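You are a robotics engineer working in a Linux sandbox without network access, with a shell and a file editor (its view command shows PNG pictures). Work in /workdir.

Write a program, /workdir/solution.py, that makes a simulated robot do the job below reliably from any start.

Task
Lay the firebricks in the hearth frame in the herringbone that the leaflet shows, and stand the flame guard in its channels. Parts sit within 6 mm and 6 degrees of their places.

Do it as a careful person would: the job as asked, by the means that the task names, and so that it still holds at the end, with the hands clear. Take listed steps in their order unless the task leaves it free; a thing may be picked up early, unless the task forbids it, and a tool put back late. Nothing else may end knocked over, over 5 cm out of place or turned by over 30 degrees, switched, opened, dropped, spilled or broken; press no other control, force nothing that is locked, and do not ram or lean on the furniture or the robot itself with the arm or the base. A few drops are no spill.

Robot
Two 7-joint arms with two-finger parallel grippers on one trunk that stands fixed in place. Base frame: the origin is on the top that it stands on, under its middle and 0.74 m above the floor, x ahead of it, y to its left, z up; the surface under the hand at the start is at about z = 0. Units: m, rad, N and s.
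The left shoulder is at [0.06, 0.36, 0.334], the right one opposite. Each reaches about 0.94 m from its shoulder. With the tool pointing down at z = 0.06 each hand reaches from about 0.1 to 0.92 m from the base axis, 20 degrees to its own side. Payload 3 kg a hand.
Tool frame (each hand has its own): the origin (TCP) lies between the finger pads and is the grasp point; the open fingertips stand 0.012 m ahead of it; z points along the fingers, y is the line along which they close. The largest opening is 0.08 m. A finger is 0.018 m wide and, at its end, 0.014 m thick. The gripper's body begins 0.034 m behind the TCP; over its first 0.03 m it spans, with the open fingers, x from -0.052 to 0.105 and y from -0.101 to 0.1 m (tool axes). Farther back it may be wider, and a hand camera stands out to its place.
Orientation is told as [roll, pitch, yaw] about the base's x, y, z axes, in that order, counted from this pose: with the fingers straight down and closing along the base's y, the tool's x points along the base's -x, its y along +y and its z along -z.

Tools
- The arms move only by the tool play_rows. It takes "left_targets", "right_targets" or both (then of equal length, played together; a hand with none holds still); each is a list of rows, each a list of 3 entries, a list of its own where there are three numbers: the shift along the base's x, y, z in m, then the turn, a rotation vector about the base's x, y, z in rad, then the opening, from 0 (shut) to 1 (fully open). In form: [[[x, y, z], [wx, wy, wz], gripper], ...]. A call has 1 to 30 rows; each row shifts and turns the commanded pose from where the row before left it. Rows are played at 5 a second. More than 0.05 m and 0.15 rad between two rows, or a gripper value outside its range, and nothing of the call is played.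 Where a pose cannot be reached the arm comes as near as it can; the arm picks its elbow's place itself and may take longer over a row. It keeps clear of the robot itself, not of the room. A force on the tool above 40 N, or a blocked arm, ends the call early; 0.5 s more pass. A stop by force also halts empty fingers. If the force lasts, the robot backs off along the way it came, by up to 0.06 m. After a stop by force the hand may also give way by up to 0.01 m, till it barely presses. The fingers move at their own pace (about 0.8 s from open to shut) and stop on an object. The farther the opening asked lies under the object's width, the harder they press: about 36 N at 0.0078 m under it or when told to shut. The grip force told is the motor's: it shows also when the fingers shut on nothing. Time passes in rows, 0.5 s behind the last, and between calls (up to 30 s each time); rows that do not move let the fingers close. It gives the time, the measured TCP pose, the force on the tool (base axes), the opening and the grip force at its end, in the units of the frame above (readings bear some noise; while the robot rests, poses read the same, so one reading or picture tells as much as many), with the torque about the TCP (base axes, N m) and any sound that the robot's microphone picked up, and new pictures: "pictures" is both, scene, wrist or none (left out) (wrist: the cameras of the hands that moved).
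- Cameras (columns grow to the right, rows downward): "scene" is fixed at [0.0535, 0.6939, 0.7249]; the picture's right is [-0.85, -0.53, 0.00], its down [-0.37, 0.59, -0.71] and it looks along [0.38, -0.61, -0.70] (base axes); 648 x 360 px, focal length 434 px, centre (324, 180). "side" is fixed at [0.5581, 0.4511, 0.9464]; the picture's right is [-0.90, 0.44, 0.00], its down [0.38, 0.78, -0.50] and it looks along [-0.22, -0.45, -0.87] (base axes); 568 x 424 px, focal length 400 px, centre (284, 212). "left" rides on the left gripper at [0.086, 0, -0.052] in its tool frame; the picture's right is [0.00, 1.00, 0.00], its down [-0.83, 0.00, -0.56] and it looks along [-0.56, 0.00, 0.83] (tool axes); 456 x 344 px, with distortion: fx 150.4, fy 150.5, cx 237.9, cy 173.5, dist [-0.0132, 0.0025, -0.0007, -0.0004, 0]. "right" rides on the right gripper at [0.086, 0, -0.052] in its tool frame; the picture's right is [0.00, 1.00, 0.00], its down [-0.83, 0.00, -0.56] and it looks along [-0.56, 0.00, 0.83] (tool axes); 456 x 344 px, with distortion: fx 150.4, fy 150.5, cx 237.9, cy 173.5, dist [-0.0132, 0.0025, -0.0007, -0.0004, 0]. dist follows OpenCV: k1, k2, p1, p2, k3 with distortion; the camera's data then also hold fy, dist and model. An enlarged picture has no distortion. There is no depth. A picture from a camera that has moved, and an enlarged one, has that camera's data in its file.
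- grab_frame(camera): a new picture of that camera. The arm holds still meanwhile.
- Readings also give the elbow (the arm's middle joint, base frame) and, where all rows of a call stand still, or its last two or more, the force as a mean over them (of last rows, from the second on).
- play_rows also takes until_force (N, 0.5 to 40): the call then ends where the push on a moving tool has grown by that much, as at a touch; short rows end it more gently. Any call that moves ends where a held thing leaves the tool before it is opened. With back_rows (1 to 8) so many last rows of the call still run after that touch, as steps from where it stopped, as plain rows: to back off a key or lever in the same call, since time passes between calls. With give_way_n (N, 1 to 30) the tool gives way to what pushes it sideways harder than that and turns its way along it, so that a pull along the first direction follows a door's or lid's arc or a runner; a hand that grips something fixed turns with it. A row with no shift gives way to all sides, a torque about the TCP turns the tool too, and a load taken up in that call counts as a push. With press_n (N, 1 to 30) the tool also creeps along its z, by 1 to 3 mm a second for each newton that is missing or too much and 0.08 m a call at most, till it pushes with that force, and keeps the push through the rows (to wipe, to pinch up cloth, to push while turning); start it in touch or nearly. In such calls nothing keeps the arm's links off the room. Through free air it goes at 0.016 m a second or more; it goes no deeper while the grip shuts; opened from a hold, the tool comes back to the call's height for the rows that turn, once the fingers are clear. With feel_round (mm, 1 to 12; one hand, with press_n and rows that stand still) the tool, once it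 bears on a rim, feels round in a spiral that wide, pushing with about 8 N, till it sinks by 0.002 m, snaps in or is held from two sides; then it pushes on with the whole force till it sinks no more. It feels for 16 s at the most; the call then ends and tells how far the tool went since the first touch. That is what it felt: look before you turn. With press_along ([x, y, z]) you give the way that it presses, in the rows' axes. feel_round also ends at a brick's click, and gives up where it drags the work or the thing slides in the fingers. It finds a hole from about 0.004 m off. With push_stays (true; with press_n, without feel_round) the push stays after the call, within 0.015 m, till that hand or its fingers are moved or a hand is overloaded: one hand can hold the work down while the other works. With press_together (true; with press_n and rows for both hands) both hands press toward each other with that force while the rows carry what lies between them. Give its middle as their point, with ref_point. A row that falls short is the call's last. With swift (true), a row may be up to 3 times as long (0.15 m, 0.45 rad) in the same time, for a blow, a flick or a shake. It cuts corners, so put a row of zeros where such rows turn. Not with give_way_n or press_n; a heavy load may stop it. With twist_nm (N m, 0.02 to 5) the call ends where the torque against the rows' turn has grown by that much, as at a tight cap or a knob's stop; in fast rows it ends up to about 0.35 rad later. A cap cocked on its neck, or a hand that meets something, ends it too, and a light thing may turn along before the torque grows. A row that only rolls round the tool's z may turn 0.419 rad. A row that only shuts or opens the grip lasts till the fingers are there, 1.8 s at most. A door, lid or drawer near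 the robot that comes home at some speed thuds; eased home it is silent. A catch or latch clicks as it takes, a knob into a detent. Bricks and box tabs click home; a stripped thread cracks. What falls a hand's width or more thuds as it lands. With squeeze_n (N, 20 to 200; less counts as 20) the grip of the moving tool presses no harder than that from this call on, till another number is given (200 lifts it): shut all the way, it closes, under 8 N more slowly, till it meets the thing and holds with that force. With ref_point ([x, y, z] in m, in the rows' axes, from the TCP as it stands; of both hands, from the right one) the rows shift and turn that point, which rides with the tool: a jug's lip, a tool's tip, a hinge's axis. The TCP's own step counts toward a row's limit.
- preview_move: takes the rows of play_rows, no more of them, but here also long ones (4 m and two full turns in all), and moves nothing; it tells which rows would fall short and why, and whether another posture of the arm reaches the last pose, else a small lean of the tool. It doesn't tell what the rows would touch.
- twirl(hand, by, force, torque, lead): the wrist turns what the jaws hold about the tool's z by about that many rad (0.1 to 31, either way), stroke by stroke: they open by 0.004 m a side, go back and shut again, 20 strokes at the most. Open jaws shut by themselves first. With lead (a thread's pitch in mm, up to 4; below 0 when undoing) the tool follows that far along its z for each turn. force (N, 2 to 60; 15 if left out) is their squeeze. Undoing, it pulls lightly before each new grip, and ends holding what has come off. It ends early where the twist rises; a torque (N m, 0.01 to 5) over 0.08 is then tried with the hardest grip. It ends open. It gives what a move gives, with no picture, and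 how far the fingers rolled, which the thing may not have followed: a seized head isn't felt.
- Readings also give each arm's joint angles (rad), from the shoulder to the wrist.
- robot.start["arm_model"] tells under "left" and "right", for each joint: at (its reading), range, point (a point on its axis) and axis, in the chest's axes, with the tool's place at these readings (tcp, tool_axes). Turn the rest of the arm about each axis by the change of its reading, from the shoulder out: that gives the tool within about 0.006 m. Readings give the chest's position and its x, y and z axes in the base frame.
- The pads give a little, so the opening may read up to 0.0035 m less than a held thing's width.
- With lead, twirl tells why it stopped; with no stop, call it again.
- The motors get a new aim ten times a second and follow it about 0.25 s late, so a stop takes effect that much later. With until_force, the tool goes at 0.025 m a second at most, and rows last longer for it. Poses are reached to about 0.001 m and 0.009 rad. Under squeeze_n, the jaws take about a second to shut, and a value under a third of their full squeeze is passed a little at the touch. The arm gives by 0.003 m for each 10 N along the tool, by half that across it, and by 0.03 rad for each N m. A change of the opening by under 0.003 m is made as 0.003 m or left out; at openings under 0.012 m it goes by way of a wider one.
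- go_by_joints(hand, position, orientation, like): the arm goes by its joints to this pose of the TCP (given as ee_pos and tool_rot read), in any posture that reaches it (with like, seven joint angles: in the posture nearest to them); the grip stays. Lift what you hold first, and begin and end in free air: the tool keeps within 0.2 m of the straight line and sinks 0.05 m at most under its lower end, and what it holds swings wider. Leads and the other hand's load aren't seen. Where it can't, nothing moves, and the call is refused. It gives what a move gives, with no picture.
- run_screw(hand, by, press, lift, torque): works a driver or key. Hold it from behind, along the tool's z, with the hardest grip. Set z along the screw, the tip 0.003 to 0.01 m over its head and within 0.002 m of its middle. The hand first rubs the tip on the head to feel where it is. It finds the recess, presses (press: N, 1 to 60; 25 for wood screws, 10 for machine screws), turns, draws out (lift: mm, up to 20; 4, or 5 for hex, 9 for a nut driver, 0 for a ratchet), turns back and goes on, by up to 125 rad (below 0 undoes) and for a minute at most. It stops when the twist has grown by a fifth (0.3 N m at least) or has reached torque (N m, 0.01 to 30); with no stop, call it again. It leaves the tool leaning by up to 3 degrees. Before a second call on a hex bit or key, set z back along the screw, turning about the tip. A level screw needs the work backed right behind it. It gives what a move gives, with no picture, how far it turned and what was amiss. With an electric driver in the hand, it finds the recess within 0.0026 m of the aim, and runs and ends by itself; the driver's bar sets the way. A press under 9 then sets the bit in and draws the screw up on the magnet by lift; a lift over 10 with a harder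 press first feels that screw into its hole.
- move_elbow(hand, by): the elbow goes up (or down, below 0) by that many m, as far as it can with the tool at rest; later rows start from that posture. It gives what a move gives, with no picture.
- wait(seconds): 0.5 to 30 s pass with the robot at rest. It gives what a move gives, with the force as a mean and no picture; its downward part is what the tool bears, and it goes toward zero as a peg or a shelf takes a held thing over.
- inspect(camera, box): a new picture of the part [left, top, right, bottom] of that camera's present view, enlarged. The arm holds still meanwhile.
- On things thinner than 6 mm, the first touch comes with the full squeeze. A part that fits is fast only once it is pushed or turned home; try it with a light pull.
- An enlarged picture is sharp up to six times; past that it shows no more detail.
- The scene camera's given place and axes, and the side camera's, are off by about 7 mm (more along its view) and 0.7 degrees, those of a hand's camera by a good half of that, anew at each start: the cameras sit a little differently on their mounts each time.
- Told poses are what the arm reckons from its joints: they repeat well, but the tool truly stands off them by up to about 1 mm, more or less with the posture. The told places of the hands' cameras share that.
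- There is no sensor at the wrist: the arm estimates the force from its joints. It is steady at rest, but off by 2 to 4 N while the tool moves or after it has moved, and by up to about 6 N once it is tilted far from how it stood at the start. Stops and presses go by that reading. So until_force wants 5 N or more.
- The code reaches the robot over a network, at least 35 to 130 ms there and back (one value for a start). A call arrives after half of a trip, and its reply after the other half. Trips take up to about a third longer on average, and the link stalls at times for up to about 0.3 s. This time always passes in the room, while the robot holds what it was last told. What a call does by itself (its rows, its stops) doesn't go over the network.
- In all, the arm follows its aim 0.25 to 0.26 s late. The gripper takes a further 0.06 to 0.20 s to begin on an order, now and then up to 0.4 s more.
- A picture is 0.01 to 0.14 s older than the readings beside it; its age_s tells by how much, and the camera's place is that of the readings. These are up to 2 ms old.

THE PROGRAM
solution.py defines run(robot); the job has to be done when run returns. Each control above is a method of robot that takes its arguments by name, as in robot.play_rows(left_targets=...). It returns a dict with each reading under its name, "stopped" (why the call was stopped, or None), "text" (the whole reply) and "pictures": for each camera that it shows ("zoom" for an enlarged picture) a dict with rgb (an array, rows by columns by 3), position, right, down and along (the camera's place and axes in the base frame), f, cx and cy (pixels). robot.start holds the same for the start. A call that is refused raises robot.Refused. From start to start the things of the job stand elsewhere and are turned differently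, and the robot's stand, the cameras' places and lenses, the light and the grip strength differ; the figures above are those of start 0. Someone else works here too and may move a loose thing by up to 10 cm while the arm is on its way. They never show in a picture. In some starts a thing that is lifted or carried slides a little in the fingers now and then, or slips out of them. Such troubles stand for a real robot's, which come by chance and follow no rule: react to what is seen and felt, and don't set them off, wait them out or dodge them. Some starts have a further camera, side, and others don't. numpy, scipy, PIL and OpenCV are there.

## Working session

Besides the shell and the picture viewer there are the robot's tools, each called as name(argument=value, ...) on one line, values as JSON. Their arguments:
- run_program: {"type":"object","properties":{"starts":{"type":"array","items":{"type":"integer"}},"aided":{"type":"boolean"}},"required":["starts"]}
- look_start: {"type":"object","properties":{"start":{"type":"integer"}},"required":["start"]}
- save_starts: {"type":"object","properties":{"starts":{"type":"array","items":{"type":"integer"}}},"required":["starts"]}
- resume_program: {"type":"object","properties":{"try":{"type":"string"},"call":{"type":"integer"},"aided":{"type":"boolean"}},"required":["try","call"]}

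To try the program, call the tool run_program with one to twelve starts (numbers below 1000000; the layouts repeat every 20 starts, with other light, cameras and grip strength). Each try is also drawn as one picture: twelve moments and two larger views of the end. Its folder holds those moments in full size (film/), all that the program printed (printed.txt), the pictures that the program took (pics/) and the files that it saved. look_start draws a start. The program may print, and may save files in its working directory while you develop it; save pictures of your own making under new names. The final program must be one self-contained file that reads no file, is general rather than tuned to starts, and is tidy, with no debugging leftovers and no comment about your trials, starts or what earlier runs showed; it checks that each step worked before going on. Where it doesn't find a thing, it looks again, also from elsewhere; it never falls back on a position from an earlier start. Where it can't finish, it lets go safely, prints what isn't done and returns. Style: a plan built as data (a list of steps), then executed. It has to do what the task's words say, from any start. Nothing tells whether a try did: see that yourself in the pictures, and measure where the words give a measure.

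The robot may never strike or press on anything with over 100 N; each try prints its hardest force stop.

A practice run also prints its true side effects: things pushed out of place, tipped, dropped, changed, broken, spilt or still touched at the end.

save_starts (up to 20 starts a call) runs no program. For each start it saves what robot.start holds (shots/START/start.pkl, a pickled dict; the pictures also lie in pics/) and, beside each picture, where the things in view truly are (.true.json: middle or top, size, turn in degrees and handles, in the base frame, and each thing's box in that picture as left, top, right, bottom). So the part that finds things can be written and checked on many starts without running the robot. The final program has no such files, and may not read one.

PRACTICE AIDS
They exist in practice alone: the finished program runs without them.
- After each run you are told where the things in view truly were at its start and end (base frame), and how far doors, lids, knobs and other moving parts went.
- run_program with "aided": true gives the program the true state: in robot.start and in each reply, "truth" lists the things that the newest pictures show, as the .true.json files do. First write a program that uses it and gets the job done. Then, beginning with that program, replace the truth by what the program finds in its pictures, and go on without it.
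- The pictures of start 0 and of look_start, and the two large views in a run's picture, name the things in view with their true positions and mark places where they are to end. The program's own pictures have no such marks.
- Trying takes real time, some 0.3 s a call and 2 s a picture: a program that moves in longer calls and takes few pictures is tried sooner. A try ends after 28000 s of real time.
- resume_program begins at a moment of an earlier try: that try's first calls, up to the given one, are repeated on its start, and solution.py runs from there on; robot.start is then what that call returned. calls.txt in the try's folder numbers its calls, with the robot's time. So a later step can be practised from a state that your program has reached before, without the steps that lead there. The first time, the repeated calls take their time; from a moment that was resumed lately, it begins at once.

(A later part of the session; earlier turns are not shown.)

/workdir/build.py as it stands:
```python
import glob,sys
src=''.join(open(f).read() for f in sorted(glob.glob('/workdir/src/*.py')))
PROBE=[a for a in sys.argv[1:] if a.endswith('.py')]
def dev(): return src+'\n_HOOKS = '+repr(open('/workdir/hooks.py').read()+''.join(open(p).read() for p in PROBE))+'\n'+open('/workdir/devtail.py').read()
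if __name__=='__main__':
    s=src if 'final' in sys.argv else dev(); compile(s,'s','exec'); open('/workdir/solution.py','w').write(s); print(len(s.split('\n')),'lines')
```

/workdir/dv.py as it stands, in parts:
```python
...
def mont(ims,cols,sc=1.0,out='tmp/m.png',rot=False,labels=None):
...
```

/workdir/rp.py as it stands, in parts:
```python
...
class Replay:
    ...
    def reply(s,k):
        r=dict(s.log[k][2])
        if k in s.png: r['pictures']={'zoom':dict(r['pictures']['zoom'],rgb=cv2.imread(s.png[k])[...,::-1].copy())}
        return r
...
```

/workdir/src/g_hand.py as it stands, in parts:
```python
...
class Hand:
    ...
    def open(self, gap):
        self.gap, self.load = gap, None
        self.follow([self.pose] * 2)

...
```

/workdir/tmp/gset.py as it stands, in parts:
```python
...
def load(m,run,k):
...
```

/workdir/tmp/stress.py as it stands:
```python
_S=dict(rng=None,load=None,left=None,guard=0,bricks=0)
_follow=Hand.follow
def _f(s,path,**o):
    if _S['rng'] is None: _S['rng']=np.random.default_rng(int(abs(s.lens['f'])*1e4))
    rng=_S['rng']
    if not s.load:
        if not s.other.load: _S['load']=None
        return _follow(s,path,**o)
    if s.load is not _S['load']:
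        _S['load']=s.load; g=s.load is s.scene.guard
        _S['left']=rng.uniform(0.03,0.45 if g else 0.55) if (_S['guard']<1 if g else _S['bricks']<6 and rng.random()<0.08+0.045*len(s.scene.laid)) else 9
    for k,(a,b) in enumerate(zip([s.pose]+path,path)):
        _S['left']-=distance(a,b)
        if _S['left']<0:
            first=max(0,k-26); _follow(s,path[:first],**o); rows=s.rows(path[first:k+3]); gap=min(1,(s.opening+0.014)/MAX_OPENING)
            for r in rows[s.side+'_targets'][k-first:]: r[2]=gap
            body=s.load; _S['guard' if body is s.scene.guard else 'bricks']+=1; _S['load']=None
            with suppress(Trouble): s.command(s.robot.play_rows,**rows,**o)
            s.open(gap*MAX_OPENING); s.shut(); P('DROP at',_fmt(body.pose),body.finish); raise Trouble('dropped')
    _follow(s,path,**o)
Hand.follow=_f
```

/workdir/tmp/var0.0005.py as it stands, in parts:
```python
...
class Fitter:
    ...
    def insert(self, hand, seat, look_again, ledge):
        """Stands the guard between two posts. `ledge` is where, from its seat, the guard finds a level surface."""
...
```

```bash
cd /workdir && python build.py tmp/stress.py
```

```text
2123 lines
```

run_program(starts=[49,55,56,57,58,59,60,61], aided=true)

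```text
start 49: the program ran to its end; ended at 1153 s after 840 calls; force stops 0; side effects: none; picture: runs/032_start49/film.png
truly, at the start (base frame, m): hearth frame middle [0.349, 0.064, 0.015], turned -17.0 degrees; long firebrick middle [0.232, -0.391, 0.019], turned -14.0 degrees; square firebrick middle [0.434, -0.351, 0.019], turned 9.0 degrees; long firebrick middle [0.368, -0.225, 0.019], turned 34.0 degrees; square firebrick middle [0.342, -0.352, 0.019], turned -58.0 degrees; long firebrick middle [0.223, -0.308, 0.019], turned 0.0 degrees; long firebrick middle [0.203, -0.16, 0.018], turned -5.0 degrees; long firebrick middle [0.345, 0.299, 0.019], turned -90.0 degrees; long firebrick middle [0.345, 0.431, 0.019], turned -90.0 degrees; long firebrick middle [0.207, 0.282, 0.018], turned -126.0 degrees; square firebrick middle [0.21, 0.402, 0.018], turned -40.0 degrees; square firebrick middle [0.529, 0.399, 0.019], turned 156.0 degrees; long firebrick middle [0.434, 0.506, 0.018], turned -113.0 degrees; flame guard middle [0.51, -0.265, 0.038], turned -90.0 degrees; firebrick hearth leaflet middle [0.641, 0.05, 0.133], turned -90.0 degrees; parts board middle [0.375, 0.365, 0.004], turned -90.0 degrees
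truly, at the end (base frame, m): hearth frame middle [0.349, 0.064, 0.015], turned -17.0 degrees; long firebrick middle [0.378, 0.072, 0.015], turned -17.0 degrees; square firebrick middle [0.368, 0.128, 0.015], turned -17.0 degrees; long firebrick middle [0.252, 0.004, 0.015], turned -17.0 degrees; square firebrick middle [0.421, -0.046, 0.015], turned -17.0 degrees; long firebrick middle [0.315, 0.039, 0.015], turned 164.0 degrees; long firebrick middle [0.25, 0.083, 0.015], turned 73.0 degrees; long firebrick middle [0.442, 0.025, 0.015], turned -107.0 degrees; long firebrick middle [0.313, 0.118, 0.015], turned 73.0 degrees; long firebrick middle [0.438, 0.106, 0.015], turned -17.0 degrees; square firebrick middle [0.273, 0.156, 0.015], turned 74.0 degrees; square firebrick middle [0.324, -0.017, 0.015], turned 73.0 degrees; long firebrick middle [0.38, -0.008, 0.015], turned 74.0 degrees; flame guard middle [0.379, 0.166, 0.034], turned -17.0 degrees; parts board middle [0.375, 0.365, 0.004], turned -90.0 degrees
lay brick 1: the brick is not where it was
lay brick 7: dropped
lay brick 10: dropped
lay brick 11: dropped
lay brick 12: dropped
stand the guard: dropped
The hearth is finished.

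start 55: the program ran to its end; ended at 1032 s after 751 calls; force stops 0; side effects: none; picture: runs/032_start55/film.png
truly, at the start (base frame, m): hearth frame middle [0.291, -0.054, 0.015], turned -92.0 degrees; long firebrick middle [0.329, -0.44, 0.019], turned -94.0 degrees; square firebrick middle [0.443, -0.41, 0.019], turned 144.0 degrees; long firebrick middle [0.338, -0.308, 0.019], turned -94.0 degrees; square firebrick middle [0.411, -0.319, 0.019], turned -142.0 degrees; long firebrick middle [0.262, -0.474, 0.019], turned -92.0 degrees; long firebrick middle [0.254, -0.303, 0.019], turned -94.0 degrees; long firebrick middle [0.313, 0.208, 0.019], turned -56.0 degrees; long firebrick middle [0.33, 0.34, 0.019], turned -87.0 degrees; long firebrick middle [0.227, 0.321, 0.019], turned -177.0 degrees; square firebrick middle [0.484, 0.376, 0.019], turned 150.0 degrees; square firebrick middle [0.399, 0.347, 0.019], turned 63.0 degrees; long firebrick middle [0.531, 0.272, 0.018], turned 162.0 degrees; flame guard middle [0.499, -0.385, 0.038], turned -94.0 degrees; parts board middle [0.363, 0.276, 0.004], turned -87.0 degrees; firebrick hearth leaflet middle [0.641, -0.05, 0.133], turned -90.0 degrees
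truly, at the end (base frame, m): hearth frame middle [0.291, -0.054, 0.015], turned -92.0 degrees; long firebrick middle [0.305, -0.078, 0.015], turned -92.0 degrees; square firebrick middle [0.359, 0.044, 0.015], turned 179.0 degrees; long firebrick middle [0.229, -0.103, 0.015], turned 178.0 degrees; square firebrick middle [0.203, -0.151, 0.015], turned 178.0 degrees; long firebrick middle [0.354, -0.131, 0.015], turned -92.0 degrees; long firebrick middle [0.256, -0.028, 0.015], turned -92.0 degrees; long firebrick middle [0.277, -0.153, 0.015], turned -2.0 degrees; long firebrick middle [0.283, 0.047, 0.015], turned 179.0 degrees; long firebrick middle [0.332, -0.005, 0.015], turned 179.0 degrees; square firebrick middle [0.206, -0.052, 0.015], turned -92.0 degrees; square firebrick middle [0.356, -0.056, 0.015], turned -2.0 degrees; long firebrick middle [0.208, 0.023, 0.015], turned 88.0 degrees; flame guard middle [0.396, -0.056, 0.034], turned -92.0 degrees; parts board middle [0.363, -0.376, 0.017], turned -94.0 degrees
lay brick 7: dropped
lay brick 10: dropped
lay brick 11: dropped
stand the guard: dropped
stand the guard: it is not where it was
stand the guard: the guard is not where it was
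The hearth is finished.

start 56: the program ran to its end; ended at 1013 s after 758 calls; force stops 0; side effects: none; picture: runs/032_start56/film.png
truly, at the start (base frame, m): hearth frame middle [0.359, -0.039, 0.015], turned 170.0 degrees; long firebrick middle [0.345, -0.494, 0.019], turned -100.0 degrees; square firebrick middle [0.4, -0.379, 0.019], turned 179.0 degrees; long firebrick middle [0.335, -0.3, 0.019], turned -90.0 degrees; square firebrick middle [0.419, -0.284, 0.019], turned -178.0 degrees; long firebrick middle [0.251, -0.459, 0.019], turned 107.0 degrees; long firebrick middle [0.222, -0.293, 0.019], turned -109.0 degrees; long firebrick middle [0.322, 0.212, 0.019], turned -93.0 degrees; long firebrick middle [0.471, 0.369, 0.019], turned -151.0 degrees; long firebrick middle [0.207, 0.19, 0.019], turned -104.0 degrees; square firebrick middle [0.408, 0.223, 0.019], turned -93.0 degrees; square firebrick middle [0.486, 0.268, 0.019], turned 27.0 degrees; long firebrick middle [0.21, 0.31, 0.019], turned -126.0 degrees; flame guard middle [0.5, -0.365, 0.038], turned -90.0 degrees; firebrick hearth leaflet middle [0.639, -0.064, 0.133], turned -90.0 degrees; parts board middle [0.365, -0.366, 0.017], turned -90.0 degrees
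truly, at the end (base frame, m): hearth frame middle [0.359, -0.038, 0.015], turned 169.0 degrees; long firebrick middle [0.401, -0.087, 0.015], turned -101.0 degrees; square firebrick middle [0.447, -0.12, 0.015], turned 80.0 degrees; long firebrick middle [0.32, 0.029, 0.015], turned -100.0 degrees; square firebrick middle [0.276, 0.064, 0.015], turned 170.0 degrees; long firebrick middle [0.332, -0.048, 0.015], turned 170.0 degrees; long firebrick middle [0.46, -0.046, 0.015], turned -100.0 degrees; long firebrick middle [0.263, -0.009, 0.015], turned -101.0 degrees; long firebrick middle [0.448, 0.032, 0.015], turned 169.0 degrees; long firebrick middle [0.39, -0.009, 0.015], turned 169.0 degrees; square firebrick middle [0.347, -0.103, 0.015], turned -100.0 degrees; square firebrick middle [0.374, 0.045, 0.015], turned -10.0 degrees; long firebrick middle [0.273, -0.09, 0.015], turned 170.0 degrees; flame guard middle [0.339, -0.142, 0.034], turned 170.0 degrees; parts board middle [0.365, -0.366, 0.017], turned -90.0 degrees
lay brick 7: dropped
lay brick 9: the right hand has lost what it held
lay brick 9: dropped
stand the guard: dropped
The hearth is finished.

start 57: the program ran to its end; ended at 2032 s after 1444 calls; force stops 1, the hardest at 40 N; side effects: none; picture: runs/032_start57/film.png
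truly, at the start (base frame, m): hearth frame middle [0.382, -0.049, 0.015], turned 86.0 degrees; long firebrick middle [0.319, -0.501, 0.017], turned -23.0 degrees; square firebrick middle [0.41, -0.382, 0.019], turned 51.0 degrees; long firebrick middle [0.284, -0.354, 0.019], turned -90.0 degrees; square firebrick middle [0.461, -0.283, 0.019], turned 178.0 degrees; long firebrick middle [0.21, -0.473, 0.019], turned 96.0 degrees; long firebrick middle [0.229, -0.235, 0.019], turned 178.0 degrees; long firebrick middle [0.31, 0.204, 0.019], turned -96.0 degrees; long firebrick middle [0.527, 0.405, 0.011], turned 175.0 degrees; long firebrick middle [0.32, 0.321, 0.019], turned -72.0 degrees; square firebrick middle [0.214, 0.398, 0.019], turned -74.0 degrees; square firebrick middle [0.397, 0.198, 0.019], turned 167.0 degrees; long firebrick middle [0.468, 0.263, 0.019], turned -95.0 degrees; flame guard middle [0.502, -0.352, 0.038], turned -89.0 degrees; firebrick hearth leaflet middle [0.641, -0.05, 0.133], turned -90.0 degrees; parts board middle [0.367, -0.353, 0.017], turned -89.0 degrees
truly, at the end (base frame, m): hearth frame middle [0.382, -0.048, 0.015], turned 86.0 degrees; long firebrick middle [0.337, -0.095, 0.015], turned -4.0 degrees; square firebrick middle [0.315, -0.044, 0.015], turned 86.0 degrees; long firebrick middle [0.397, 0.051, 0.015], turned -4.0 degrees; square firebrick middle [0.467, -0.054, 0.015], turned 176.0 degrees; long firebrick middle [0.32, 0.03, 0.015], turned -94.0 degrees; long firebrick middle [0.278, -0.196, 0.024], turned 173.0 degrees; long firebrick middle [0.415, -0.076, 0.015], turned -94.0 degrees; long firebrick middle [0.445, -0.003, 0.015], turned 176.0 degrees; long firebrick middle [0.386, -0.149, 0.015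], turned 176.0 degrees; square firebrick middle [0.369, 0.263, 0.019], turned -89.0 degrees; square firebrick middle [0.471, 0.046, 0.015], turned 87.0 degrees; long firebrick middle [0.462, -0.127, 0.015], turned -94.0 degrees; flame guard middle [0.276, -0.042, 0.034], turned -94.0 degrees; parts board middle [0.367, -0.353, 0.017], turned -89.0 degrees
lay brick 5: the left hand has lost what it held
lay brick 5: the left hand was stopped in row 1 (left hand): the force on the tool passed its limit at 40 N (the readings are from after the stop); the commanded pose is now the measured one
find the frame: the left arm fell short
lay brick 6: dropped
lay brick 7: the brick is not where it was
lay brick 7: the brick is not where it was
lay brick 7: the right hand has lost what it held
lay brick 7: the brick is not where it was
lay brick 7: the brick is not where it was
lay brick 8: dropped
lay brick 9: the brick is not where it was
lay brick 9: the brick is not where it was
lay brick 9: the brick is not where it was
lay brick 9: the brick is not where it was
lay brick 9: the brick is not where it was
lay brick 9: the brick is not where it was
lay brick 11: the brick is not where it was
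lay brick 12: the brick is not where it was
lay brick 12: the brick is not where it was
lay brick 12: the left hand has lost what it held
lay brick 12: the brick is not where it was
lay brick 12: the brick is not where it was
stand the guard: dropped
Not done: lay brick 9, lay brick 12, check the hearth

start 58: the program ran to its end; ended at 1061 s after 773 calls; force stops 0; side effects: none; picture: runs/032_start58/film.png
truly, at the start (base frame, m): hearth frame middle [0.385, -0.105, 0.015], turned -83.0 degrees; long firebrick middle [0.366, -0.489, 0.019], turned -88.0 degrees; square firebrick middle [0.23, -0.513, 0.019], turned -125.0 degrees; long firebrick middle [0.377, -0.333, 0.019], turned 157.0 degrees; square firebrick middle [0.433, -0.539, 0.017], turned -81.0 degrees; long firebrick middle [0.232, -0.429, 0.019], turned 0.0 degrees; long firebrick middle [0.225, -0.326, 0.019], turned -25.0 degrees; long firebrick middle [0.345, 0.149, 0.019], turned -90.0 degrees; long firebrick middle [0.394, 0.323, 0.019], turned 169.0 degrees; long firebrick middle [0.205, 0.163, 0.018], turned 4.0 degrees; square firebrick middle [0.252, 0.35, 0.018], turned -92.0 degrees; square firebrick middle [0.242, 0.271, 0.019], turned 154.0 degrees; long firebrick middle [0.503, 0.226, 0.019], turned -101.0 degrees; flame guard middle [0.485, -0.401, 0.038], turned -91.0 degrees; firebrick hearth leaflet middle [0.651, -0.12, 0.133], turned -90.0 degrees; parts board middle [0.35, -0.398, 0.017], turned -91.0 degrees
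truly, at the end (base frame, m): hearth frame middle [0.385, -0.105, 0.015], turned -83.0 degrees; long firebrick middle [0.347, -0.084, 0.015], turned -83.0 degrees; square firebrick middle [0.451, -0.096, 0.015], turned -82.0 degrees; long firebrick middle [0.461, -0.171, 0.015], turned 97.0 degrees; square firebrick middle [0.314, -0.215, 0.015], turned -82.0 degrees; long firebrick middle [0.404, -0.128, 0.015], turned 98.0 degrees; long firebrick middle [0.419, -0.05, 0.015], turned 7.0 degrees; long firebrick middle [0.333, -0.162, 0.015], turned -172.0 degrees; long firebrick middle [0.387, -0.205, 0.015], turned -173.0 degrees; long firebrick middle [0.361, -0.007, 0.015], turned 7.0 degrees; square firebrick middle [0.436, 0.003, 0.015], turned 8.0 degrees; square firebrick middle [0.301, -0.115, 0.015], turned 98.0 degrees; long firebrick middle [0.291, -0.042, 0.015], turned 98.0 degrees; flame guard middle [0.49, -0.092, 0.034], turned 97.0 degrees; parts board middle [0.351, -0.398, 0.017], turned -91.0 degrees
lay brick 1: the brick is not where it was
lay brick 7: dropped
lay brick 10: dropped
stand the guard: dropped
The hearth is finished.

start 59: the program ran to its end; ended at 917 s after 715 calls; force stops 0; side effects: none; picture: runs/032_start59/film.png
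truly, at the start (base frame, m): hearth frame middle [0.353, 0.001, 0.015], turned -17.0 degrees; long firebrick middle [0.312, -0.363, 0.019], turned -90.0 degrees; square firebrick middle [0.385, -0.328, 0.019], turned 17.0 degrees; long firebrick middle [0.311, -0.231, 0.019], turned -90.0 degrees; square firebrick middle [0.396, -0.246, 0.019], turned -90.0 degrees; long firebrick middle [0.403, -0.434, 0.018], turned -86.0 degrees; long firebrick middle [0.241, -0.215, 0.019], turned 82.0 degrees; long firebrick middle [0.33, 0.233, 0.019], turned 83.0 degrees; long firebrick middle [0.543, 0.317, 0.018], turned -117.0 degrees; long firebrick middle [0.334, 0.385, 0.019], turned 105.0 degrees; square firebrick middle [0.43, 0.265, 0.019], turned -90.0 degrees; square firebrick middle [0.445, 0.383, 0.019], turned -106.0 degrees; long firebrick middle [0.211, 0.338, 0.019], turned 13.0 degrees; flame guard middle [0.477, -0.296, 0.038], turned -90.0 degrees; firebrick hearth leaflet middle [0.641, -0.052, 0.133], turned -87.0 degrees; parts board middle [0.375, 0.315, 0.004], turned -90.0 degrees
truly, at the end (base frame, m): hearth frame middle [0.353, 0.001, 0.015], turned -17.0 degrees; long firebrick middle [0.384, -0.071, 0.015], turned -107.0 degrees; square firebrick middle [0.277, 0.093, 0.015], turned 74.0 degrees; long firebrick middle [0.447, -0.037, 0.015], turned -106.0 degrees; square firebrick middle [0.373, 0.064, 0.015], turned -107.0 degrees; long firebrick middle [0.382, 0.009, 0.015], turned -17.0 degrees; long firebrick middle [0.32, -0.025, 0.015], turned 163.0 degrees; long firebrick middle [0.255, 0.02, 0.015], turned 74.0 degrees; long firebrick middle [0.258, -0.059, 0.015], turned 163.0 degrees; long firebrick middle [0.317, 0.054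, 0.015], turned 73.0 degrees; square firebrick middle [0.425, -0.109, 0.015], turned -107.0 degrees; square firebrick middle [0.33, -0.081, 0.015], turned -106.0 degrees; long firebrick middle [0.445, 0.043, 0.015], turned -16.0 degrees; flame guard middle [0.384, 0.103, 0.034], turned 163.0 degrees; parts board middle [0.375, 0.315, 0.004], turned -90.0 degrees
lay brick 7: dropped
lay brick 10: dropped
lay brick 11: the right arm finds no way
stand the guard: dropped
The hearth is finished.

start 60: the program ran to its end; ended at 1357 s after 954 calls; force stops 0; side effects: none; picture: runs/032_start60/film.png
truly, at the start (base frame, m): hearth frame middle [0.294, -0.054, 0.015], turned -101.0 degrees; long firebrick middle [0.346, -0.499, 0.018], turned 86.0 degrees; square firebrick middle [0.442, -0.398, 0.019], turned 72.0 degrees; long firebrick middle [0.329, -0.293, 0.019], turned -93.0 degrees; square firebrick middle [0.447, -0.285, 0.019], turned -30.0 degrees; long firebrick middle [0.226, -0.442, 0.019], turned 28.0 degrees; long firebrick middle [0.224, -0.29, 0.019], turned -18.0 degrees; long firebrick middle [0.32, 0.371, 0.019], turned 82.0 degrees; long firebrick middle [0.497, 0.264, 0.019], turned -173.0 degrees; long firebrick middle [0.232, 0.217, 0.019], turned -93.0 degrees; square firebrick middle [0.368, 0.25, 0.019], turned -135.0 degrees; square firebrick middle [0.437, 0.373, 0.019], turned -152.0 degrees; long firebrick middle [0.236, 0.32, 0.019], turned -91.0 degrees; flame guard middle [0.49, -0.368, 0.038], turned -93.0 degrees; firebrick hearth leaflet middle [0.646, -0.067, 0.133], turned -91.0 degrees; parts board middle [0.356, -0.361, 0.017], turned -93.0 degrees
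truly, at the end (base frame, m): hearth frame middle [0.294, -0.054, 0.015], turned -101.0 degrees; long firebrick middle [0.343, -0.012, 0.015], turned 170.0 degrees; square firebrick middle [0.377, 0.033, 0.015], turned 80.0 degrees; long firebrick middle [0.226, -0.091, 0.015], turned 169.0 degrees; square firebrick middle [0.192, -0.136, 0.015], turned 170.0 degrees; long firebrick middle [0.304, -0.083, 0.015], turned -101.0 degrees; long firebrick middle [0.265, -0.151, 0.015], turned -11.0 degrees; long firebrick middle [0.304, 0.047, 0.015], turned -11.0 degrees; long firebrick middle [0.225, 0.035, 0.015], turned -101.0 degrees; long firebrick middle [0.264, -0.023, 0.015], turned -101.0 degrees; square firebrick middle [0.358, -0.066, 0.015], turned 169.0 degrees; square firebrick middle [0.211, -0.038, 0.015], turned -11.0 degrees; long firebrick middle [0.344, -0.14, 0.015], turned -101.0 degrees; flame guard middle [0.416, -0.244, 0.023], turned -62.0 degrees; parts board middle [0.384, -0.355, 0.017], turned -95.0 degrees
lay brick 7: dropped
lay brick 10: dropped
lay brick 10: the brick does not go into its place
stand the guard: dropped
stand the guard: the fingers have not closed on the guard
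stand the guard: the right hand has lost what it held
stand the guard: the right hand has lost what it held
Not done: stand the guard, check the hearth

start 61: the program ran to its end; ended at 1098 s after 784 calls; force stops 0; side effects: none; picture: runs/032_start61/film.png
truly, at the start (base frame, m): hearth frame middle [0.388, -0.033, 0.015], turned 87.0 degrees; long firebrick middle [0.387, -0.5, 0.018], turned 13.0 degrees; square firebrick middle [0.403, -0.403, 0.019], turned 35.0 degrees; long firebrick middle [0.339, -0.273, 0.019], turned -177.0 degrees; square firebrick middle [0.442, -0.317, 0.019], turned -36.0 degrees; long firebrick middle [0.203, -0.462, 0.018], turned -48.0 degrees; long firebrick middle [0.207, -0.272, 0.018], turned 40.0 degrees; long firebrick middle [0.469, 0.278, 0.019], turned -92.0 degrees; long firebrick middle [0.319, 0.349, 0.019], turned -99.0 degrees; long firebrick middle [0.218, 0.194, 0.019], turned -67.0 degrees; square firebrick middle [0.321, 0.204, 0.019], turned -158.0 degrees; square firebrick middle [0.452, 0.398, 0.018], turned -155.0 degrees; long firebrick middle [0.235, 0.362, 0.019], turned -99.0 degrees; flame guard middle [0.51, -0.365, 0.038], turned -90.0 degrees; firebrick hearth leaflet middle [0.647, -0.048, 0.133], turned -90.0 degrees; parts board middle [0.375, -0.365, 0.017], turned -90.0 degrees
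truly, at the end (base frame, m): hearth frame middle [0.388, -0.033, 0.015], turned 87.0 degrees; long firebrick middle [0.344, -0.08, 0.015], turned 177.0 degrees; square firebrick middle [0.321, -0.029, 0.015], turned 86.0 degrees; long firebrick middle [0.448, 0.013, 0.015], turned 177.0 degrees; square firebrick middle [0.471, -0.038, 0.015], turned -2.0 degrees; long firebrick middle [0.326, 0.046, 0.015], turned -93.0 degrees; long firebrick middle [0.393, -0.134, 0.015], turned -3.0 degrees; long firebrick middle [0.469, -0.113, 0.015], turned -93.0 degrees; long firebrick middle [0.42, -0.06, 0.015], turned -93.0 degrees; long firebrick middle [0.402, 0.066, 0.015], turned 177.0 degrees; square firebrick middle [0.478, 0.063, 0.015], turned 175.0 degrees; square firebrick middle [0.318, -0.129, 0.015], turned -93.0 degrees; long firebrick middle [0.372, -0.007, 0.015], turned -93.0 degrees; flame guard middle [0.282, -0.027, 0.034], turned -93.0 degrees; parts board middle [0.373, -0.365, 0.017], turned -90.0 degrees
lay brick 1: the brick is not where it was
lay brick 7: dropped
lay brick 9: dropped
stand the guard: dropped
The hearth is finished.
```

```bash
cd /workdir && sed -i "s/int(abs(s.lens\['f'\])\*1e4)/int(abs(s.scene.frame.position[0])*1e9)%100003/" tmp/stress.py; python sc.py 032; awk '/TROUBLE/&&!n{n=NR} {a[NR]=$0} END{for(i=n-8;i<n+32;i++)print a[i]}' runs/032_start57/out.txt | grep -v "is_seated True\|swing True" | cut -c1-250
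```

```text
032_start49 OK  cells 20 max 2.2mm 1deg z0 guard [  1.2   0.  180. ] calls 840 t 1153 The hearth is finished.
032_start55 OK  cells 20 max 2.6mm 1deg z0 guard [1.9 0.  0. ] calls 751 t 1032 The hearth is finished.
032_start56 OK  cells 20 max 3.1mm 1deg z0 guard [0.2 1.  0. ] calls 758 t 1013 The hearth is finished.
032_start57 BAD cells 17 max 20.9mm 5deg z9 guard [  1.4   0.  180. ] calls 1444 t 2032 Not done: lay brick 9, lay brick 12, che
032_start58 OK  cells 20 max 2.9mm 1deg z0 guard [0.2 0.  0. ] calls 773 t 1061 The hearth is finished.
032_start59 OK  cells 20 max 2.3mm 1deg z0 guard [  0.6   0.  180. ] calls 715 t 917 The hearth is finished.
032_start60 BAD cells 20 max 1.7mm 1deg z0 guard [171.1  39.   90. ] calls 954 t 1357 Not done: stand the guard, check the hea
032_start61 OK  cells 20 max 1.8mm 2deg z0 guard [0.5 0.  0. ] calls 784 t 1098 The hearth is finished.
[177] follow_hearth (391.0,-50.2,-0.3 y86.4 t0.0) m0.91/58 err[-0.  -0.6 -0.3] 0.4/0.0 0s
[177] lay ==== the long brick at column 5, row 2
[177] choose left cost 0.04 room 14.2 brick (229.2,-234.9,20.1 y-1.6 t1.1) tool (0.0,0.0,15.0 y180.0 t0.0) aside 0 1s
[190] take True opening 0.0482 q[ 0.9  0.7  0.4  1.9 -0.4  0.6  1.6] 14s
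[192] check_hold tool-in-brick (-0.6,0.6,15.0 y180.0 t0.6) 2(229.0,-236.2,52.8 y-1.1 t0.5) m0.99/334 err[ 1.  -0.2 -1.2] -0.1/0.5 0s
[194] STOP play_rows stopped in row 9 (left hand): the held thing left the tool; the commanded pose is now the measured one
[194] bring TROUBLE the left hand has lost what it held
[194] lay TROUBLE the left hand has lost what it held
[204] find_frame (390.2,-48.2,-0.4 y86.2 t0.0) m0.85/143 err[-0.8  1.4 -0.4] 0.2/0.0 9s
[229] find_guard (501.4,-350.8,37.7 y90.9 t0.2) m0.97/226 err[-0.6  1.2 -0.3] -0.1/0.2 waits True truth [([0.502, -0.352, 0.038], -89.0, 0, [0.008, 0.068])] 9s
[229] follow_hearth (390.4,-47.7,-0.7 y86.2 t0.0) m0.87/376 err[-0.5  1.9 -0.7] 0.2/0.0 0s
[229] find_parts laid 4 loose 8 wall -0.648 guard (501.4,-350.8,37.7 y90.9 t0.2) m0.97/226 err[-0.6  1.2 -0.3] -0.1/0.2
      (283.6,-353.4,19.1 y90.4 t3.2) 2 m0.99
      (209.2,-472.9,17.6 y96.3 t0.9) 2 m1.00
      (318.5,-499.8,16.6 y157.3 t7.1) 2 m0.97
      (410.1,-380.1,17.8 y50.6 t1.2) 1 m0.96
      (277.1,-185.6,21.2 y173.4 t19.7) 2 m0.91
      (310.3,203.6,20.3 y84.4 t1.0) 2 m0.98
      (319.3,320.4,20.1 y108.1 t2.3) 2 m1.00
      (213.1,396.6,19.4 y16.5 t0.6) 1 m1.00 36s
[229] lay ==== the long brick at column 5, row 2
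[229] choose left cost 1.74 room 4.3 brick (277.1,-185.6,21.2 y173.4 t19.7) tool (0.0,0.0,17.5 y180.0 t0.0) aside -0.003 1s
[233] take False opening 0.061 q[ 0.9  0.7  0.4  1.8 -0.5  1.1 -1.7] 15s
[233] lay ==== the long brick at column 5, row 2
[233] choose None 0s
[233] choose ROUGH left cost 0.39 room 4.1 brick (276.7,-185.5,20.2 y-6.3 t29.5) tool (13.0,0.0,10.0 y180.0 t0.0) aside 0.0 0s
[247] STOP play_rows stopped in row 1 (left hand): the force on the tool passed its limit at 40 N (the readings are from after the stop); the commanded pose is now the measured one
[247] take TROUBLE the left hand was stopped in row 1 (left hand): the force on the tool passed its limit at 40 N (the readings are from after the stop); the commanded pose is now the measured one
[247] lay TROUBLE the left hand was stopped in row 1 (left hand): the force on the tool passed its limit at 40 N (the readings are from after the stop); the commanded pose is now the measured one
[250] swing TROUBLE the left arm fell short
[250] find_frame TROUBLE the left arm fell short
```

```bash
cd /workdir && cat > calls.py <<'EOF'
import pickle,numpy as np,sys
np.set_printoptions(precision=3,suppress=True,linewidth=200)
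s,log=pickle.load(open(f'runs/{sys.argv[1]}/log.pkl','rb'))
for k in range(int(sys.argv[2]),int(sys.argv[3])):
    n,a,r=log[k]
    if isinstance(r,str): print(k,n,'REF',r[:150]); continue
    if n in('inspect','preview_move'): continue
    sd=a.get('hand') or ('left' if 'left_targets' in a else 'right'); T=a.get(sd+'_targets'); tot=T and (1000*np.sum([t[0] for t in T],0)).round()
    print(k,n[:4],sd[0],len(T or []),tot,T and round(T[-1][2]*80),{x:v for x,v in a.items() if x in('until_force','press_n')} or '',(1000*np.array(r[sd+'_ee_pos'])).round(),'F',np.round(r[sd+'_wrist_force']),'op',r[sd+'_opening'],(r['stopped'] or '')[:75])
def tr(k):
    for j in range(k,0,-1):
        if log[j][0]=='inspect' and 'truth' in log[j][2]: return log[j][2]['truth']
EOF
python calls.py 032_start57 229 256; grep -v "is_seated True\|swing True\|follow_hearth\|check_hold\|^      \|find_guard\|find_frame\|lay TROUBLE" runs/032_start57/out.txt | awk -F'[][]' '$2>250 && $2<620' | cut -c1-190
cat > tmp/t75.py <<'EOF'
import sys; sys.path.insert(0,'/workdir')
import numpy as np, rp, mkres
run=sys.argv[1]; ks=eval(sys.argv[2])
R=rp.Replay('runs/'+run)
I=[i for i in R.png]
rp.mont([R.reply(max(i for i in I if i<=k))['pictures']['zoom']['rgb'] for k in ks],3,1.0,labels=ks)
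EOF
python tmp/t75.py 032_start57 "[218,233,237,290,330,400]"
```

```text
230 play l 29 [ -27. -482. -191.] 61  [ 276. -189.   74.] F [ 0. -0.  1.] op 0.061 
234 play l 4 [ 0.  0. 30.] 62  [ 275. -189.  104.] F [-1. -1.  1.] op 0.061 
235 go_b l 0 None None  [ 275. -191.   98.] F [ 1. -1.  1.] op 0.061 
236 go_b l 0 None None  [ 277. -191.   95.] F [-0.  0.  1.] op 0.061 
237 go_b l 0 None None  [ 282. -189.   94.] F [ 1. -2.  2.] op 0.061 
238 go_b l 0 None None  [ 289. -186.   95.] F [-0. -0.  0.] op 0.061 
240 play l 3 [  0.  -0. -30.] 62  [ 290. -187.   65.] F [0. 0. 2.] op 0.061 
244 play l 3 [ -0.   0. -17.] 62  [ 290. -188.   48.] F [ 0. -1.  2.] op 0.061 
245 play l 8 [  0.   0. -18.] 62 {'until_force': 12} [ 290. -188.   30.] F [0. 1. 1.] op 0.061 
246 play l 2 [0. 0. 0.] 0  [ 292. -192.   43.] F [-2.  0.  6.] op 0.0308 stopped in row 1 (left hand): the force on the tool passed its limit at 40 
247 play l 2 [0. 0. 0.] 39  [ 291. -195.   49.] F [ 1. -0. -1.] op 0.0386 
249 play l 4 [ 0.  0. 30.] 39  [ 291. -191.   70.] F [-0. -1. -1.] op 0.0386 
250 play l 6 [-0.  1. 40.] 39  [ 291. -190.  110.] F [-0. -1.  1.] op 0.0386 
252 play l 4 [ 0.  0. 30.] 39  [ 291. -190.  139.] F [ 1. -1. -0.] op 0.0386 
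253 go_b l 0 None None  [484.  96. 329.] F [1. 1. 2.] op 0.0386 
254 go_b l 0 None None  [400. 360. 450.] F [ 1. -0.  1.] op 0.0386 
[284] find_parts laid 4 loose 8 wall -0.648 guard (500.8,-351.1,37.9 y90.8 t0.5) m0.97/253 err[-1.2  0.9 -0.1] -0.2/0.5
[284] lay ==== the long brick at column 5, row 2
[284] choose left cost 0.05 room 13.6 brick (283.3,-353.3,19.6 y90.2 t1.3) tool (0.0,0.0,15.0 y180.0 t0.0) aside 0 1s
[294] take True opening 0.0482 q[ 0.9  1.1  0.6  1.2 -0.6  1.  -3.1] 24s
[300] aim [0.2 2.2] free [-0.9  1.1  0. ] 0s
[303] aim [0.2 2.2] free [-0.9  1.1  0. ] 0s
[312] let_in drop 4.0 miss [0.5 0.  0.2] [-4.1 -3.5  0.2] F[-0.6, -0.9, -1.9] 12s
[316] lay ==== the long brick at column 2, row 2
[316] choose right cost 0.02 room 14.8 brick (310.1,203.7,20.2 y-95.4 t0.5) tool (0.0,0.0,15.0 y180.0 t0.0) aside 0 2s
[331] take True opening 0.0482 q[ 0.9  0.6  0.3  1.9 -0.3  0.6 -3.3] 21s
[337] DROP at (344.5,110.8,59.9 y-154.9 t0.3) clay
[337] bring TROUBLE dropped
[370] find_parts laid 5 loose 7 wall -0.648 guard (501.2,-350.5,37.8 y91.0 t0.6) m0.98/259 err[-0.8  1.5 -0.2] 0.0/0.6
[370] lay ==== the long brick at column 2, row 2
[370] choose left cost 0.03 room 14.0 brick (334.9,139.1,19.6 y-136.6 t0.8) tool (0.0,0.0,15.0 y180.0 t0.0) aside 0 0s
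[379] take True opening 0.0482 q[ 0.4  0.1  0.3  2.9 -0.1  0.2 -1.6] 20s
[385] aim [-0.9 -1. ] free [-1.1 -0.9 -0. ] 0s
[394] let_in drop 9.5 miss [ 0.1  0.7 -0.2] [ 1.6  3.2 -3.7] F[-1.1, 1.0, -2.4] 12s
[398] lay ==== the long brick at column 1, row 2
[398] choose left cost 1.32 room 7.1 brick (277.5,-188.5,12.9 y-179.3 t9.2) tool (32.4,0.0,14.8 y180.0 t11.5) aside 0 1s
[402] take TROUBLE the brick is not where it was
[436] find_parts laid 6 loose 6 wall -0.648 guard (501.4,-351.0,37.8 y90.9 t0.4) m0.99/226 err[-0.6  1.  -0.2] -0.1/0.4
[436] lay ==== the long brick at column 1, row 2
[436] choose right cost 0.79 room 6.3 brick (277.4,-188.1,15.5 y-0.9 t5.5) tool (30.0,0.0,15.0 y180.0 t0.0) aside 0 1s
[441] take TROUBLE the brick is not where it was
[471] find_parts laid 6 loose 6 wall -0.648 guard (501.3,-351.3,37.5 y90.8 t0.3) m0.96/252 err[-0.7  0.7 -0.5] -0.2/0.3
[471] lay ==== the long brick at column 1, row 2
[471] choose right cost 0.06 room 13.8 brick (319.0,320.2,19.5 y108.0 t1.7) tool (0.0,0.0,15.0 y180.0 t0.0) aside 0 2s
[481] take True opening 0.0482 q[ 0.8  1.   0.5  1.4 -0.5  0.9 -0.4] 24s
[485] STOP play_rows stopped in row 8 (right hand): the held thing left the tool; the commanded pose is now the measured one
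[485] bring TROUBLE the right hand has lost what it held
[516] find_parts laid 6 loose 6 wall -0.648 guard (501.2,-350.5,37.8 y91.0 t0.7) m0.98/258 err[-0.8  1.5 -0.2] 0.0/0.7
[516] lay ==== the long brick at column 1, row 2
[516] choose right cost 1.59 room 4.6 brick (277.1,-188.8,12.9 y178.8 t6.8) tool (-30.0,0.0,17.5 y180.0 t0.0) aside 0 2s
[521] take TROUBLE the brick is not where it was
[552] find_parts laid 6 loose 6 wall -0.648 guard (501.5,-351.0,37.8 y90.9 t0.5) m0.98/227 err[-0.5  1.  -0.2] -0.1/0.5
[552] lay ==== the long brick at column 1, row 2
[552] choose right cost 1.20 room 3.2 brick (277.7,-189.3,16.4 y-0.3 t5.8) tool (-27.6,0.0,14.8 y180.0 t11.5) aside 0 2s
[557] take TROUBLE the brick is not where it was
[587] find_parts laid 6 loose 6 wall -0.648 guard (501.3,-351.1,37.7 y90.8 t0.3) m0.98/252 err[-0.7  0.9 -0.3] -0.2/0.3
[587] lay ==== the long brick at column 1, row 2
[587] choose right cost 0.06 room 12.8 brick (331.3,222.9,19.2 y-95.2 t1.7) tool (0.0,0.0,15.0 y180.0 t0.0) aside 0 1s
[598] take True opening 0.0482 q[ 0.8  0.7  0.4  1.8 -0.4  0.7 -3.3] 25s
[604] aim [-0.3 -1.2] free [-1.1 -0.9 -0. ] 0s
[613] let_in drop 10.5 miss [ 0.2  0.2 -0. ] [ 2.3 -6.5 -5. ] F[0.5, 0.0, -1.9] 10s
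[617] lay ==== the long brick at column 2, row 3
[617] choose right cost 0.25 room 6.5 brick (318.5,-499.9,16.9 y-23.0 t7.0) tool (0.0,0.0,15.0 y180.0 t0.0) aside 0 3s
```

View /workdir/tmp/m.png

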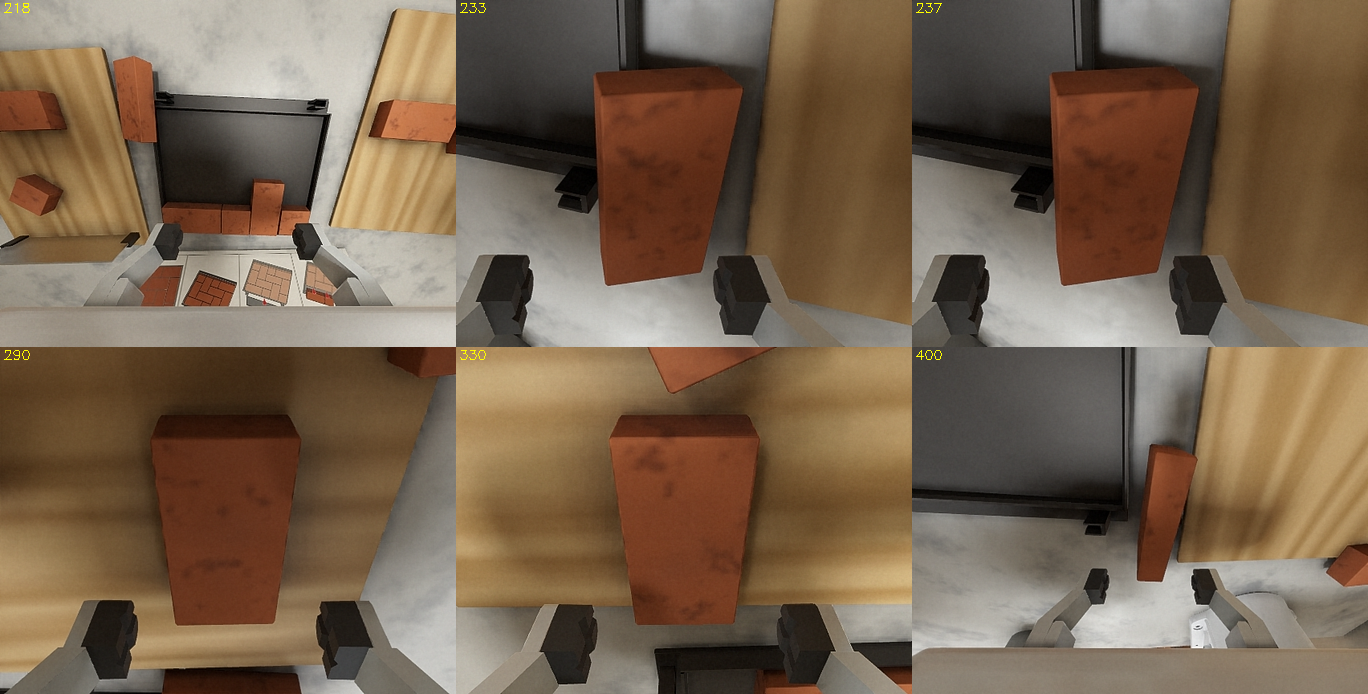

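```bash
cd /workdir && python calls.py 031_start51 284 291 | head -3; grep -v "is_seated\|swing True\|follow_hearth\|check_hold\|^      \|find_frame\|lay TROUBLE" runs/032_start60/out.txt | awk '/DROP.*mirror/{p=1} p' | cut -c1-230 | head -40; grep -B7 "does not go" runs/032_start60/out.txt | head -9| cut -c1-200; python - <<'EOF'
import sys; sys.path.insert(0,'/workdir')
import numpy as np, rp, re
ims=[];L=[]
R=rp.Replay('runs/031_start51')
for k in (282,283): ims.append(R.reply(k)['pictures']['zoom']['rgb']); L.append(k)
print([(t['centre'],t['tilt'],t['yaw']) for t in R.log[283][2]['truth'] if 'brick' in t['name'] and t['centre'][1]<-0.35])
R=rp.Replay('runs/032_start60')
ks=[int(m[1]) for l in open('runs/032_start60/out.txt') for m in [re.match(r'\[(\d+)\] measure_guard',l)] if m][1:]
for k in ks[:4]:
    i=max(i for i in R.png if i<k); ims.append(R.reply(i)['pictures']['zoom']['rgb']); L.append(i)
rp.mont(ims,3,1.0,labels=L)
EOF
```

```text
285 play l 4 [ -4.   2. -22.] 61  [ 313. -410.   57.] F [ 0. -2.  0.] op 0.061 
286 play l 7 [  1.  -2. -17.] 61 {'until_force': 12} [ 314. -413.   41.] F [-3. -3. -0.] op 0.061 
287 play l 2 [0. 0. 0.] 0  [ 315. -417.   50.] F [-4.  2. 10.] op 0.0308 
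[680] DROP at (441.1,-209.6,85.8 y83.5 t0.4) mirror
[712] find_guard (461.2,-275.4,10.8 y97.3 t88.1) m0.98/422 err[0.2 0.6 0.8] 0.3/-1.9 waits False truth [([0.461, -0.276, 0.01], -83.0, 90, [0.008, 0.011])] 219s
[712] find_parts laid 12 loose 0 wall -0.650 guard (461.2,-275.4,10.8 y97.3 t88.1) m0.98/422 err[0.2 0.6 0.8] 0.3/-1.9
 258s
[717] measure_guard (461.2,-277.3,9.3 y-82.7 t87.6) m0.99/306 err[ 0.2 -1.3 -0.7] 0.3/-2.4 waits False 0s
[719] STOP play_rows stopped in row 13 (right hand): the force on the tool changed by as much as was asked; the commanded pose now lies on the row's line, as far along as the tool got
[719] touch True short [0.2 0.  8.4] F[0.5, -1.1, 2.3] None 3s
[720] grasp TROUBLE the fingers have not closed on the guard
[720] pick_up TROUBLE the fingers have not closed on the guard
[752] find_guard (490.6,-273.1,10.3 y97.4 t88.8) m0.98/383 err[0.6 0.9 0.3] 0.4/-1.2 waits False truth [([0.49, -0.274, 0.01], -83.0, 90, [0.008, 0.011])] 73s
[752] find_parts laid 12 loose 0 wall -0.650 guard (490.6,-273.1,10.3 y97.4 t88.8) m0.98/383 err[0.6 0.9 0.3] 0.4/-1.2
 98s
[756] STOP play_rows stopped in row 20 (right hand): the force on the tool changed by as much as was asked; the commanded pose now lies on the row's line, as far along as the tool got
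[756] touch True short [1.  0.4 7.6] F[0.2, -0.9, 1.7] None 4s
[758] drag [-43.4 -24.9   0. ] 29 choices 32s
[787] find_guard (449.3,-296.9,10.7 y98.0 t87.4) m0.99/371 err[0.3 1.1 0.7] -0.0/-2.6 waits False truth [([0.449, -0.298, 0.01], -82.0, 90, [0.008, 0.011])] 71s
[787] find_parts laid 12 loose 0 wall -0.650 guard (449.3,-296.9,10.7 y98.0 t87.4) m0.99/371 err[0.3 1.1 0.7] -0.0/-2.6
 97s
[792] measure_guard (449.5,-298.5,9.5 y-81.9 t88.8) m0.99/307 err[ 0.5 -0.5 -0.5] 0.1/-1.2 waits False 0s
[794] STOP play_rows stopped in row 14 (right hand): the force on the tool changed by as much as was asked; the commanded pose now lies on the row's line, as far along as the tool got
[794] touch True short [-0.5 -0.2  6.9] F[0.2, -0.5, 2.8] None 3s
[795] grasp right 0.0597 (451.1,-314.0,21.4 y-81.8 t1.2) F[0.8, -0.8, 2.9] 2s
[796] STOP play_rows stopped in row 3 (right hand): the held thing left the tool; the commanded pose is now the measured one
[796] pick_up TROUBLE the right hand has lost what it held
[827] find_guard (461.6,-294.8,10.5 y99.7 t87.8) m1.00/417 err[0.6 1.2 0.5] 0.7/-2.2 waits False truth [([0.461, -0.296, 0.01], -81.0, 90, [0.008, 0.011])] 67s
[827] find_parts laid 12 loose 0 wall -0.650 guard (461.6,-294.8,10.5 y99.7 t87.8) m1.00/417 err[0.6 1.2 0.5] 0.7/-2.2
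 93s
[831] STOP play_rows stopped in row 20 (right hand): the force on the tool changed by as much as was asked; the commanded pose now lies on the row's line, as far along as the tool got
[831] touch True short [0.2 0.1 7.2] F[2.8, -0.6, 2.4] None 4s
[833] drag [-28.9 -40.8   0. ] 16 choices 31s
[862] find_guard (438.9,-330.4,9.9 y99.7 t88.2) m0.99/439 err[ 0.9  0.6 -0.1] 0.7/-1.8 waits False truth [([0.438, -0.331, 0.01], -81.0, 90, [0.008, 0.011])] 65s
[862] find_parts laid 12 loose 0 wall -0.650 guard (438.9,-330.4,9.9 y99.7 t88.2) m0.99/439 err[ 0.9  0.6 -0.1] 0.7/-1.8
 84s
[867] measure_guard (438.1,-330.4,8.8 y99.8 t89.4) m1.00/308 err[ 0.1  0.6 -1.2] 0.8/-0.6 waits False 0s
[869] STOP play_rows stopped in row 14 (right hand): the force on the tool changed by as much as was asked; the commanded pose now lies on the row's line, as far along as the tool got
[869] touch True short [-0.2 -0.1  7.1] F[2.0, -0.6, 1.1] None 3s
[870] grasp right 0.0597 (437.9,-330.4,20.4 y99.6 t0.8) F[2.1, 0.2, 1.3] 2s
[871] pick_up right 0.0597 (0.0,10.5,0.0 y-0.0 t90.0) 30s
[873] STOP play_rows stopped in row 9 (right hand): the held thing left the tool; the commanded pose is now the measured one
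[873] TEXT right joints allow a turn about the tool's z of: [1.222, -5.76] head pan, tilt: [-0.234, 1.114] heard: thud stopped in row 9 (right hand): the held thing left the tool; the commanded pose is now the measured one
[469] aim [0.  0.1] free [ 0.8 -1.2  0. ] 0s
[472] check_hold tool-in-brick (0.1,-0.3,14.6 y-179.6 t0.2) 1(361.1,-70.1,47.6 y-11.4 t18.0) m0.92/201 err[ 0.1 -0.1 -0.4] -0.4/1.0 5s
[472] follow_hearth (284.5,-51.9,0.2 y-100.7 t0.0) m0.99/112 err[-0.6  0.5  0.2] 0.3/0.0 1s
[472] aim [0.  0.1] free [ 0.8 -1.2  0. ] 0s
[475] check_hold tool-in-brick (-4.8,-0.4,18.1 y-179.6 t17.7) 1(360.6,-69.3,38.8 y-10.7 t17.4) m0.91/169 err[-0.4 -0.3 -4.2] -0.7/16.4 4s
[475] follow_hearth (284.9,-52.0,0.1 y-100.7 t0.0) m0.99/94 err[-0.3  0.4  0.1] 0.3/0.0 0s
[475] aim [-0.   0.1] free [ 0.8 -1.2  0. ] 0s
[476] bring TROUBLE the brick does not go into its place
[476] lay TROUBLE the brick does not go into its place
[([0.292, -0.431, 0.029], 31, 35.0), ([0.361, -0.381, 0.019], 0, -15.0), ([0.46, -0.39, 0.019], 0, -133.0), ([0.225, -0.393, 0.019], 0, 1.0)]
```

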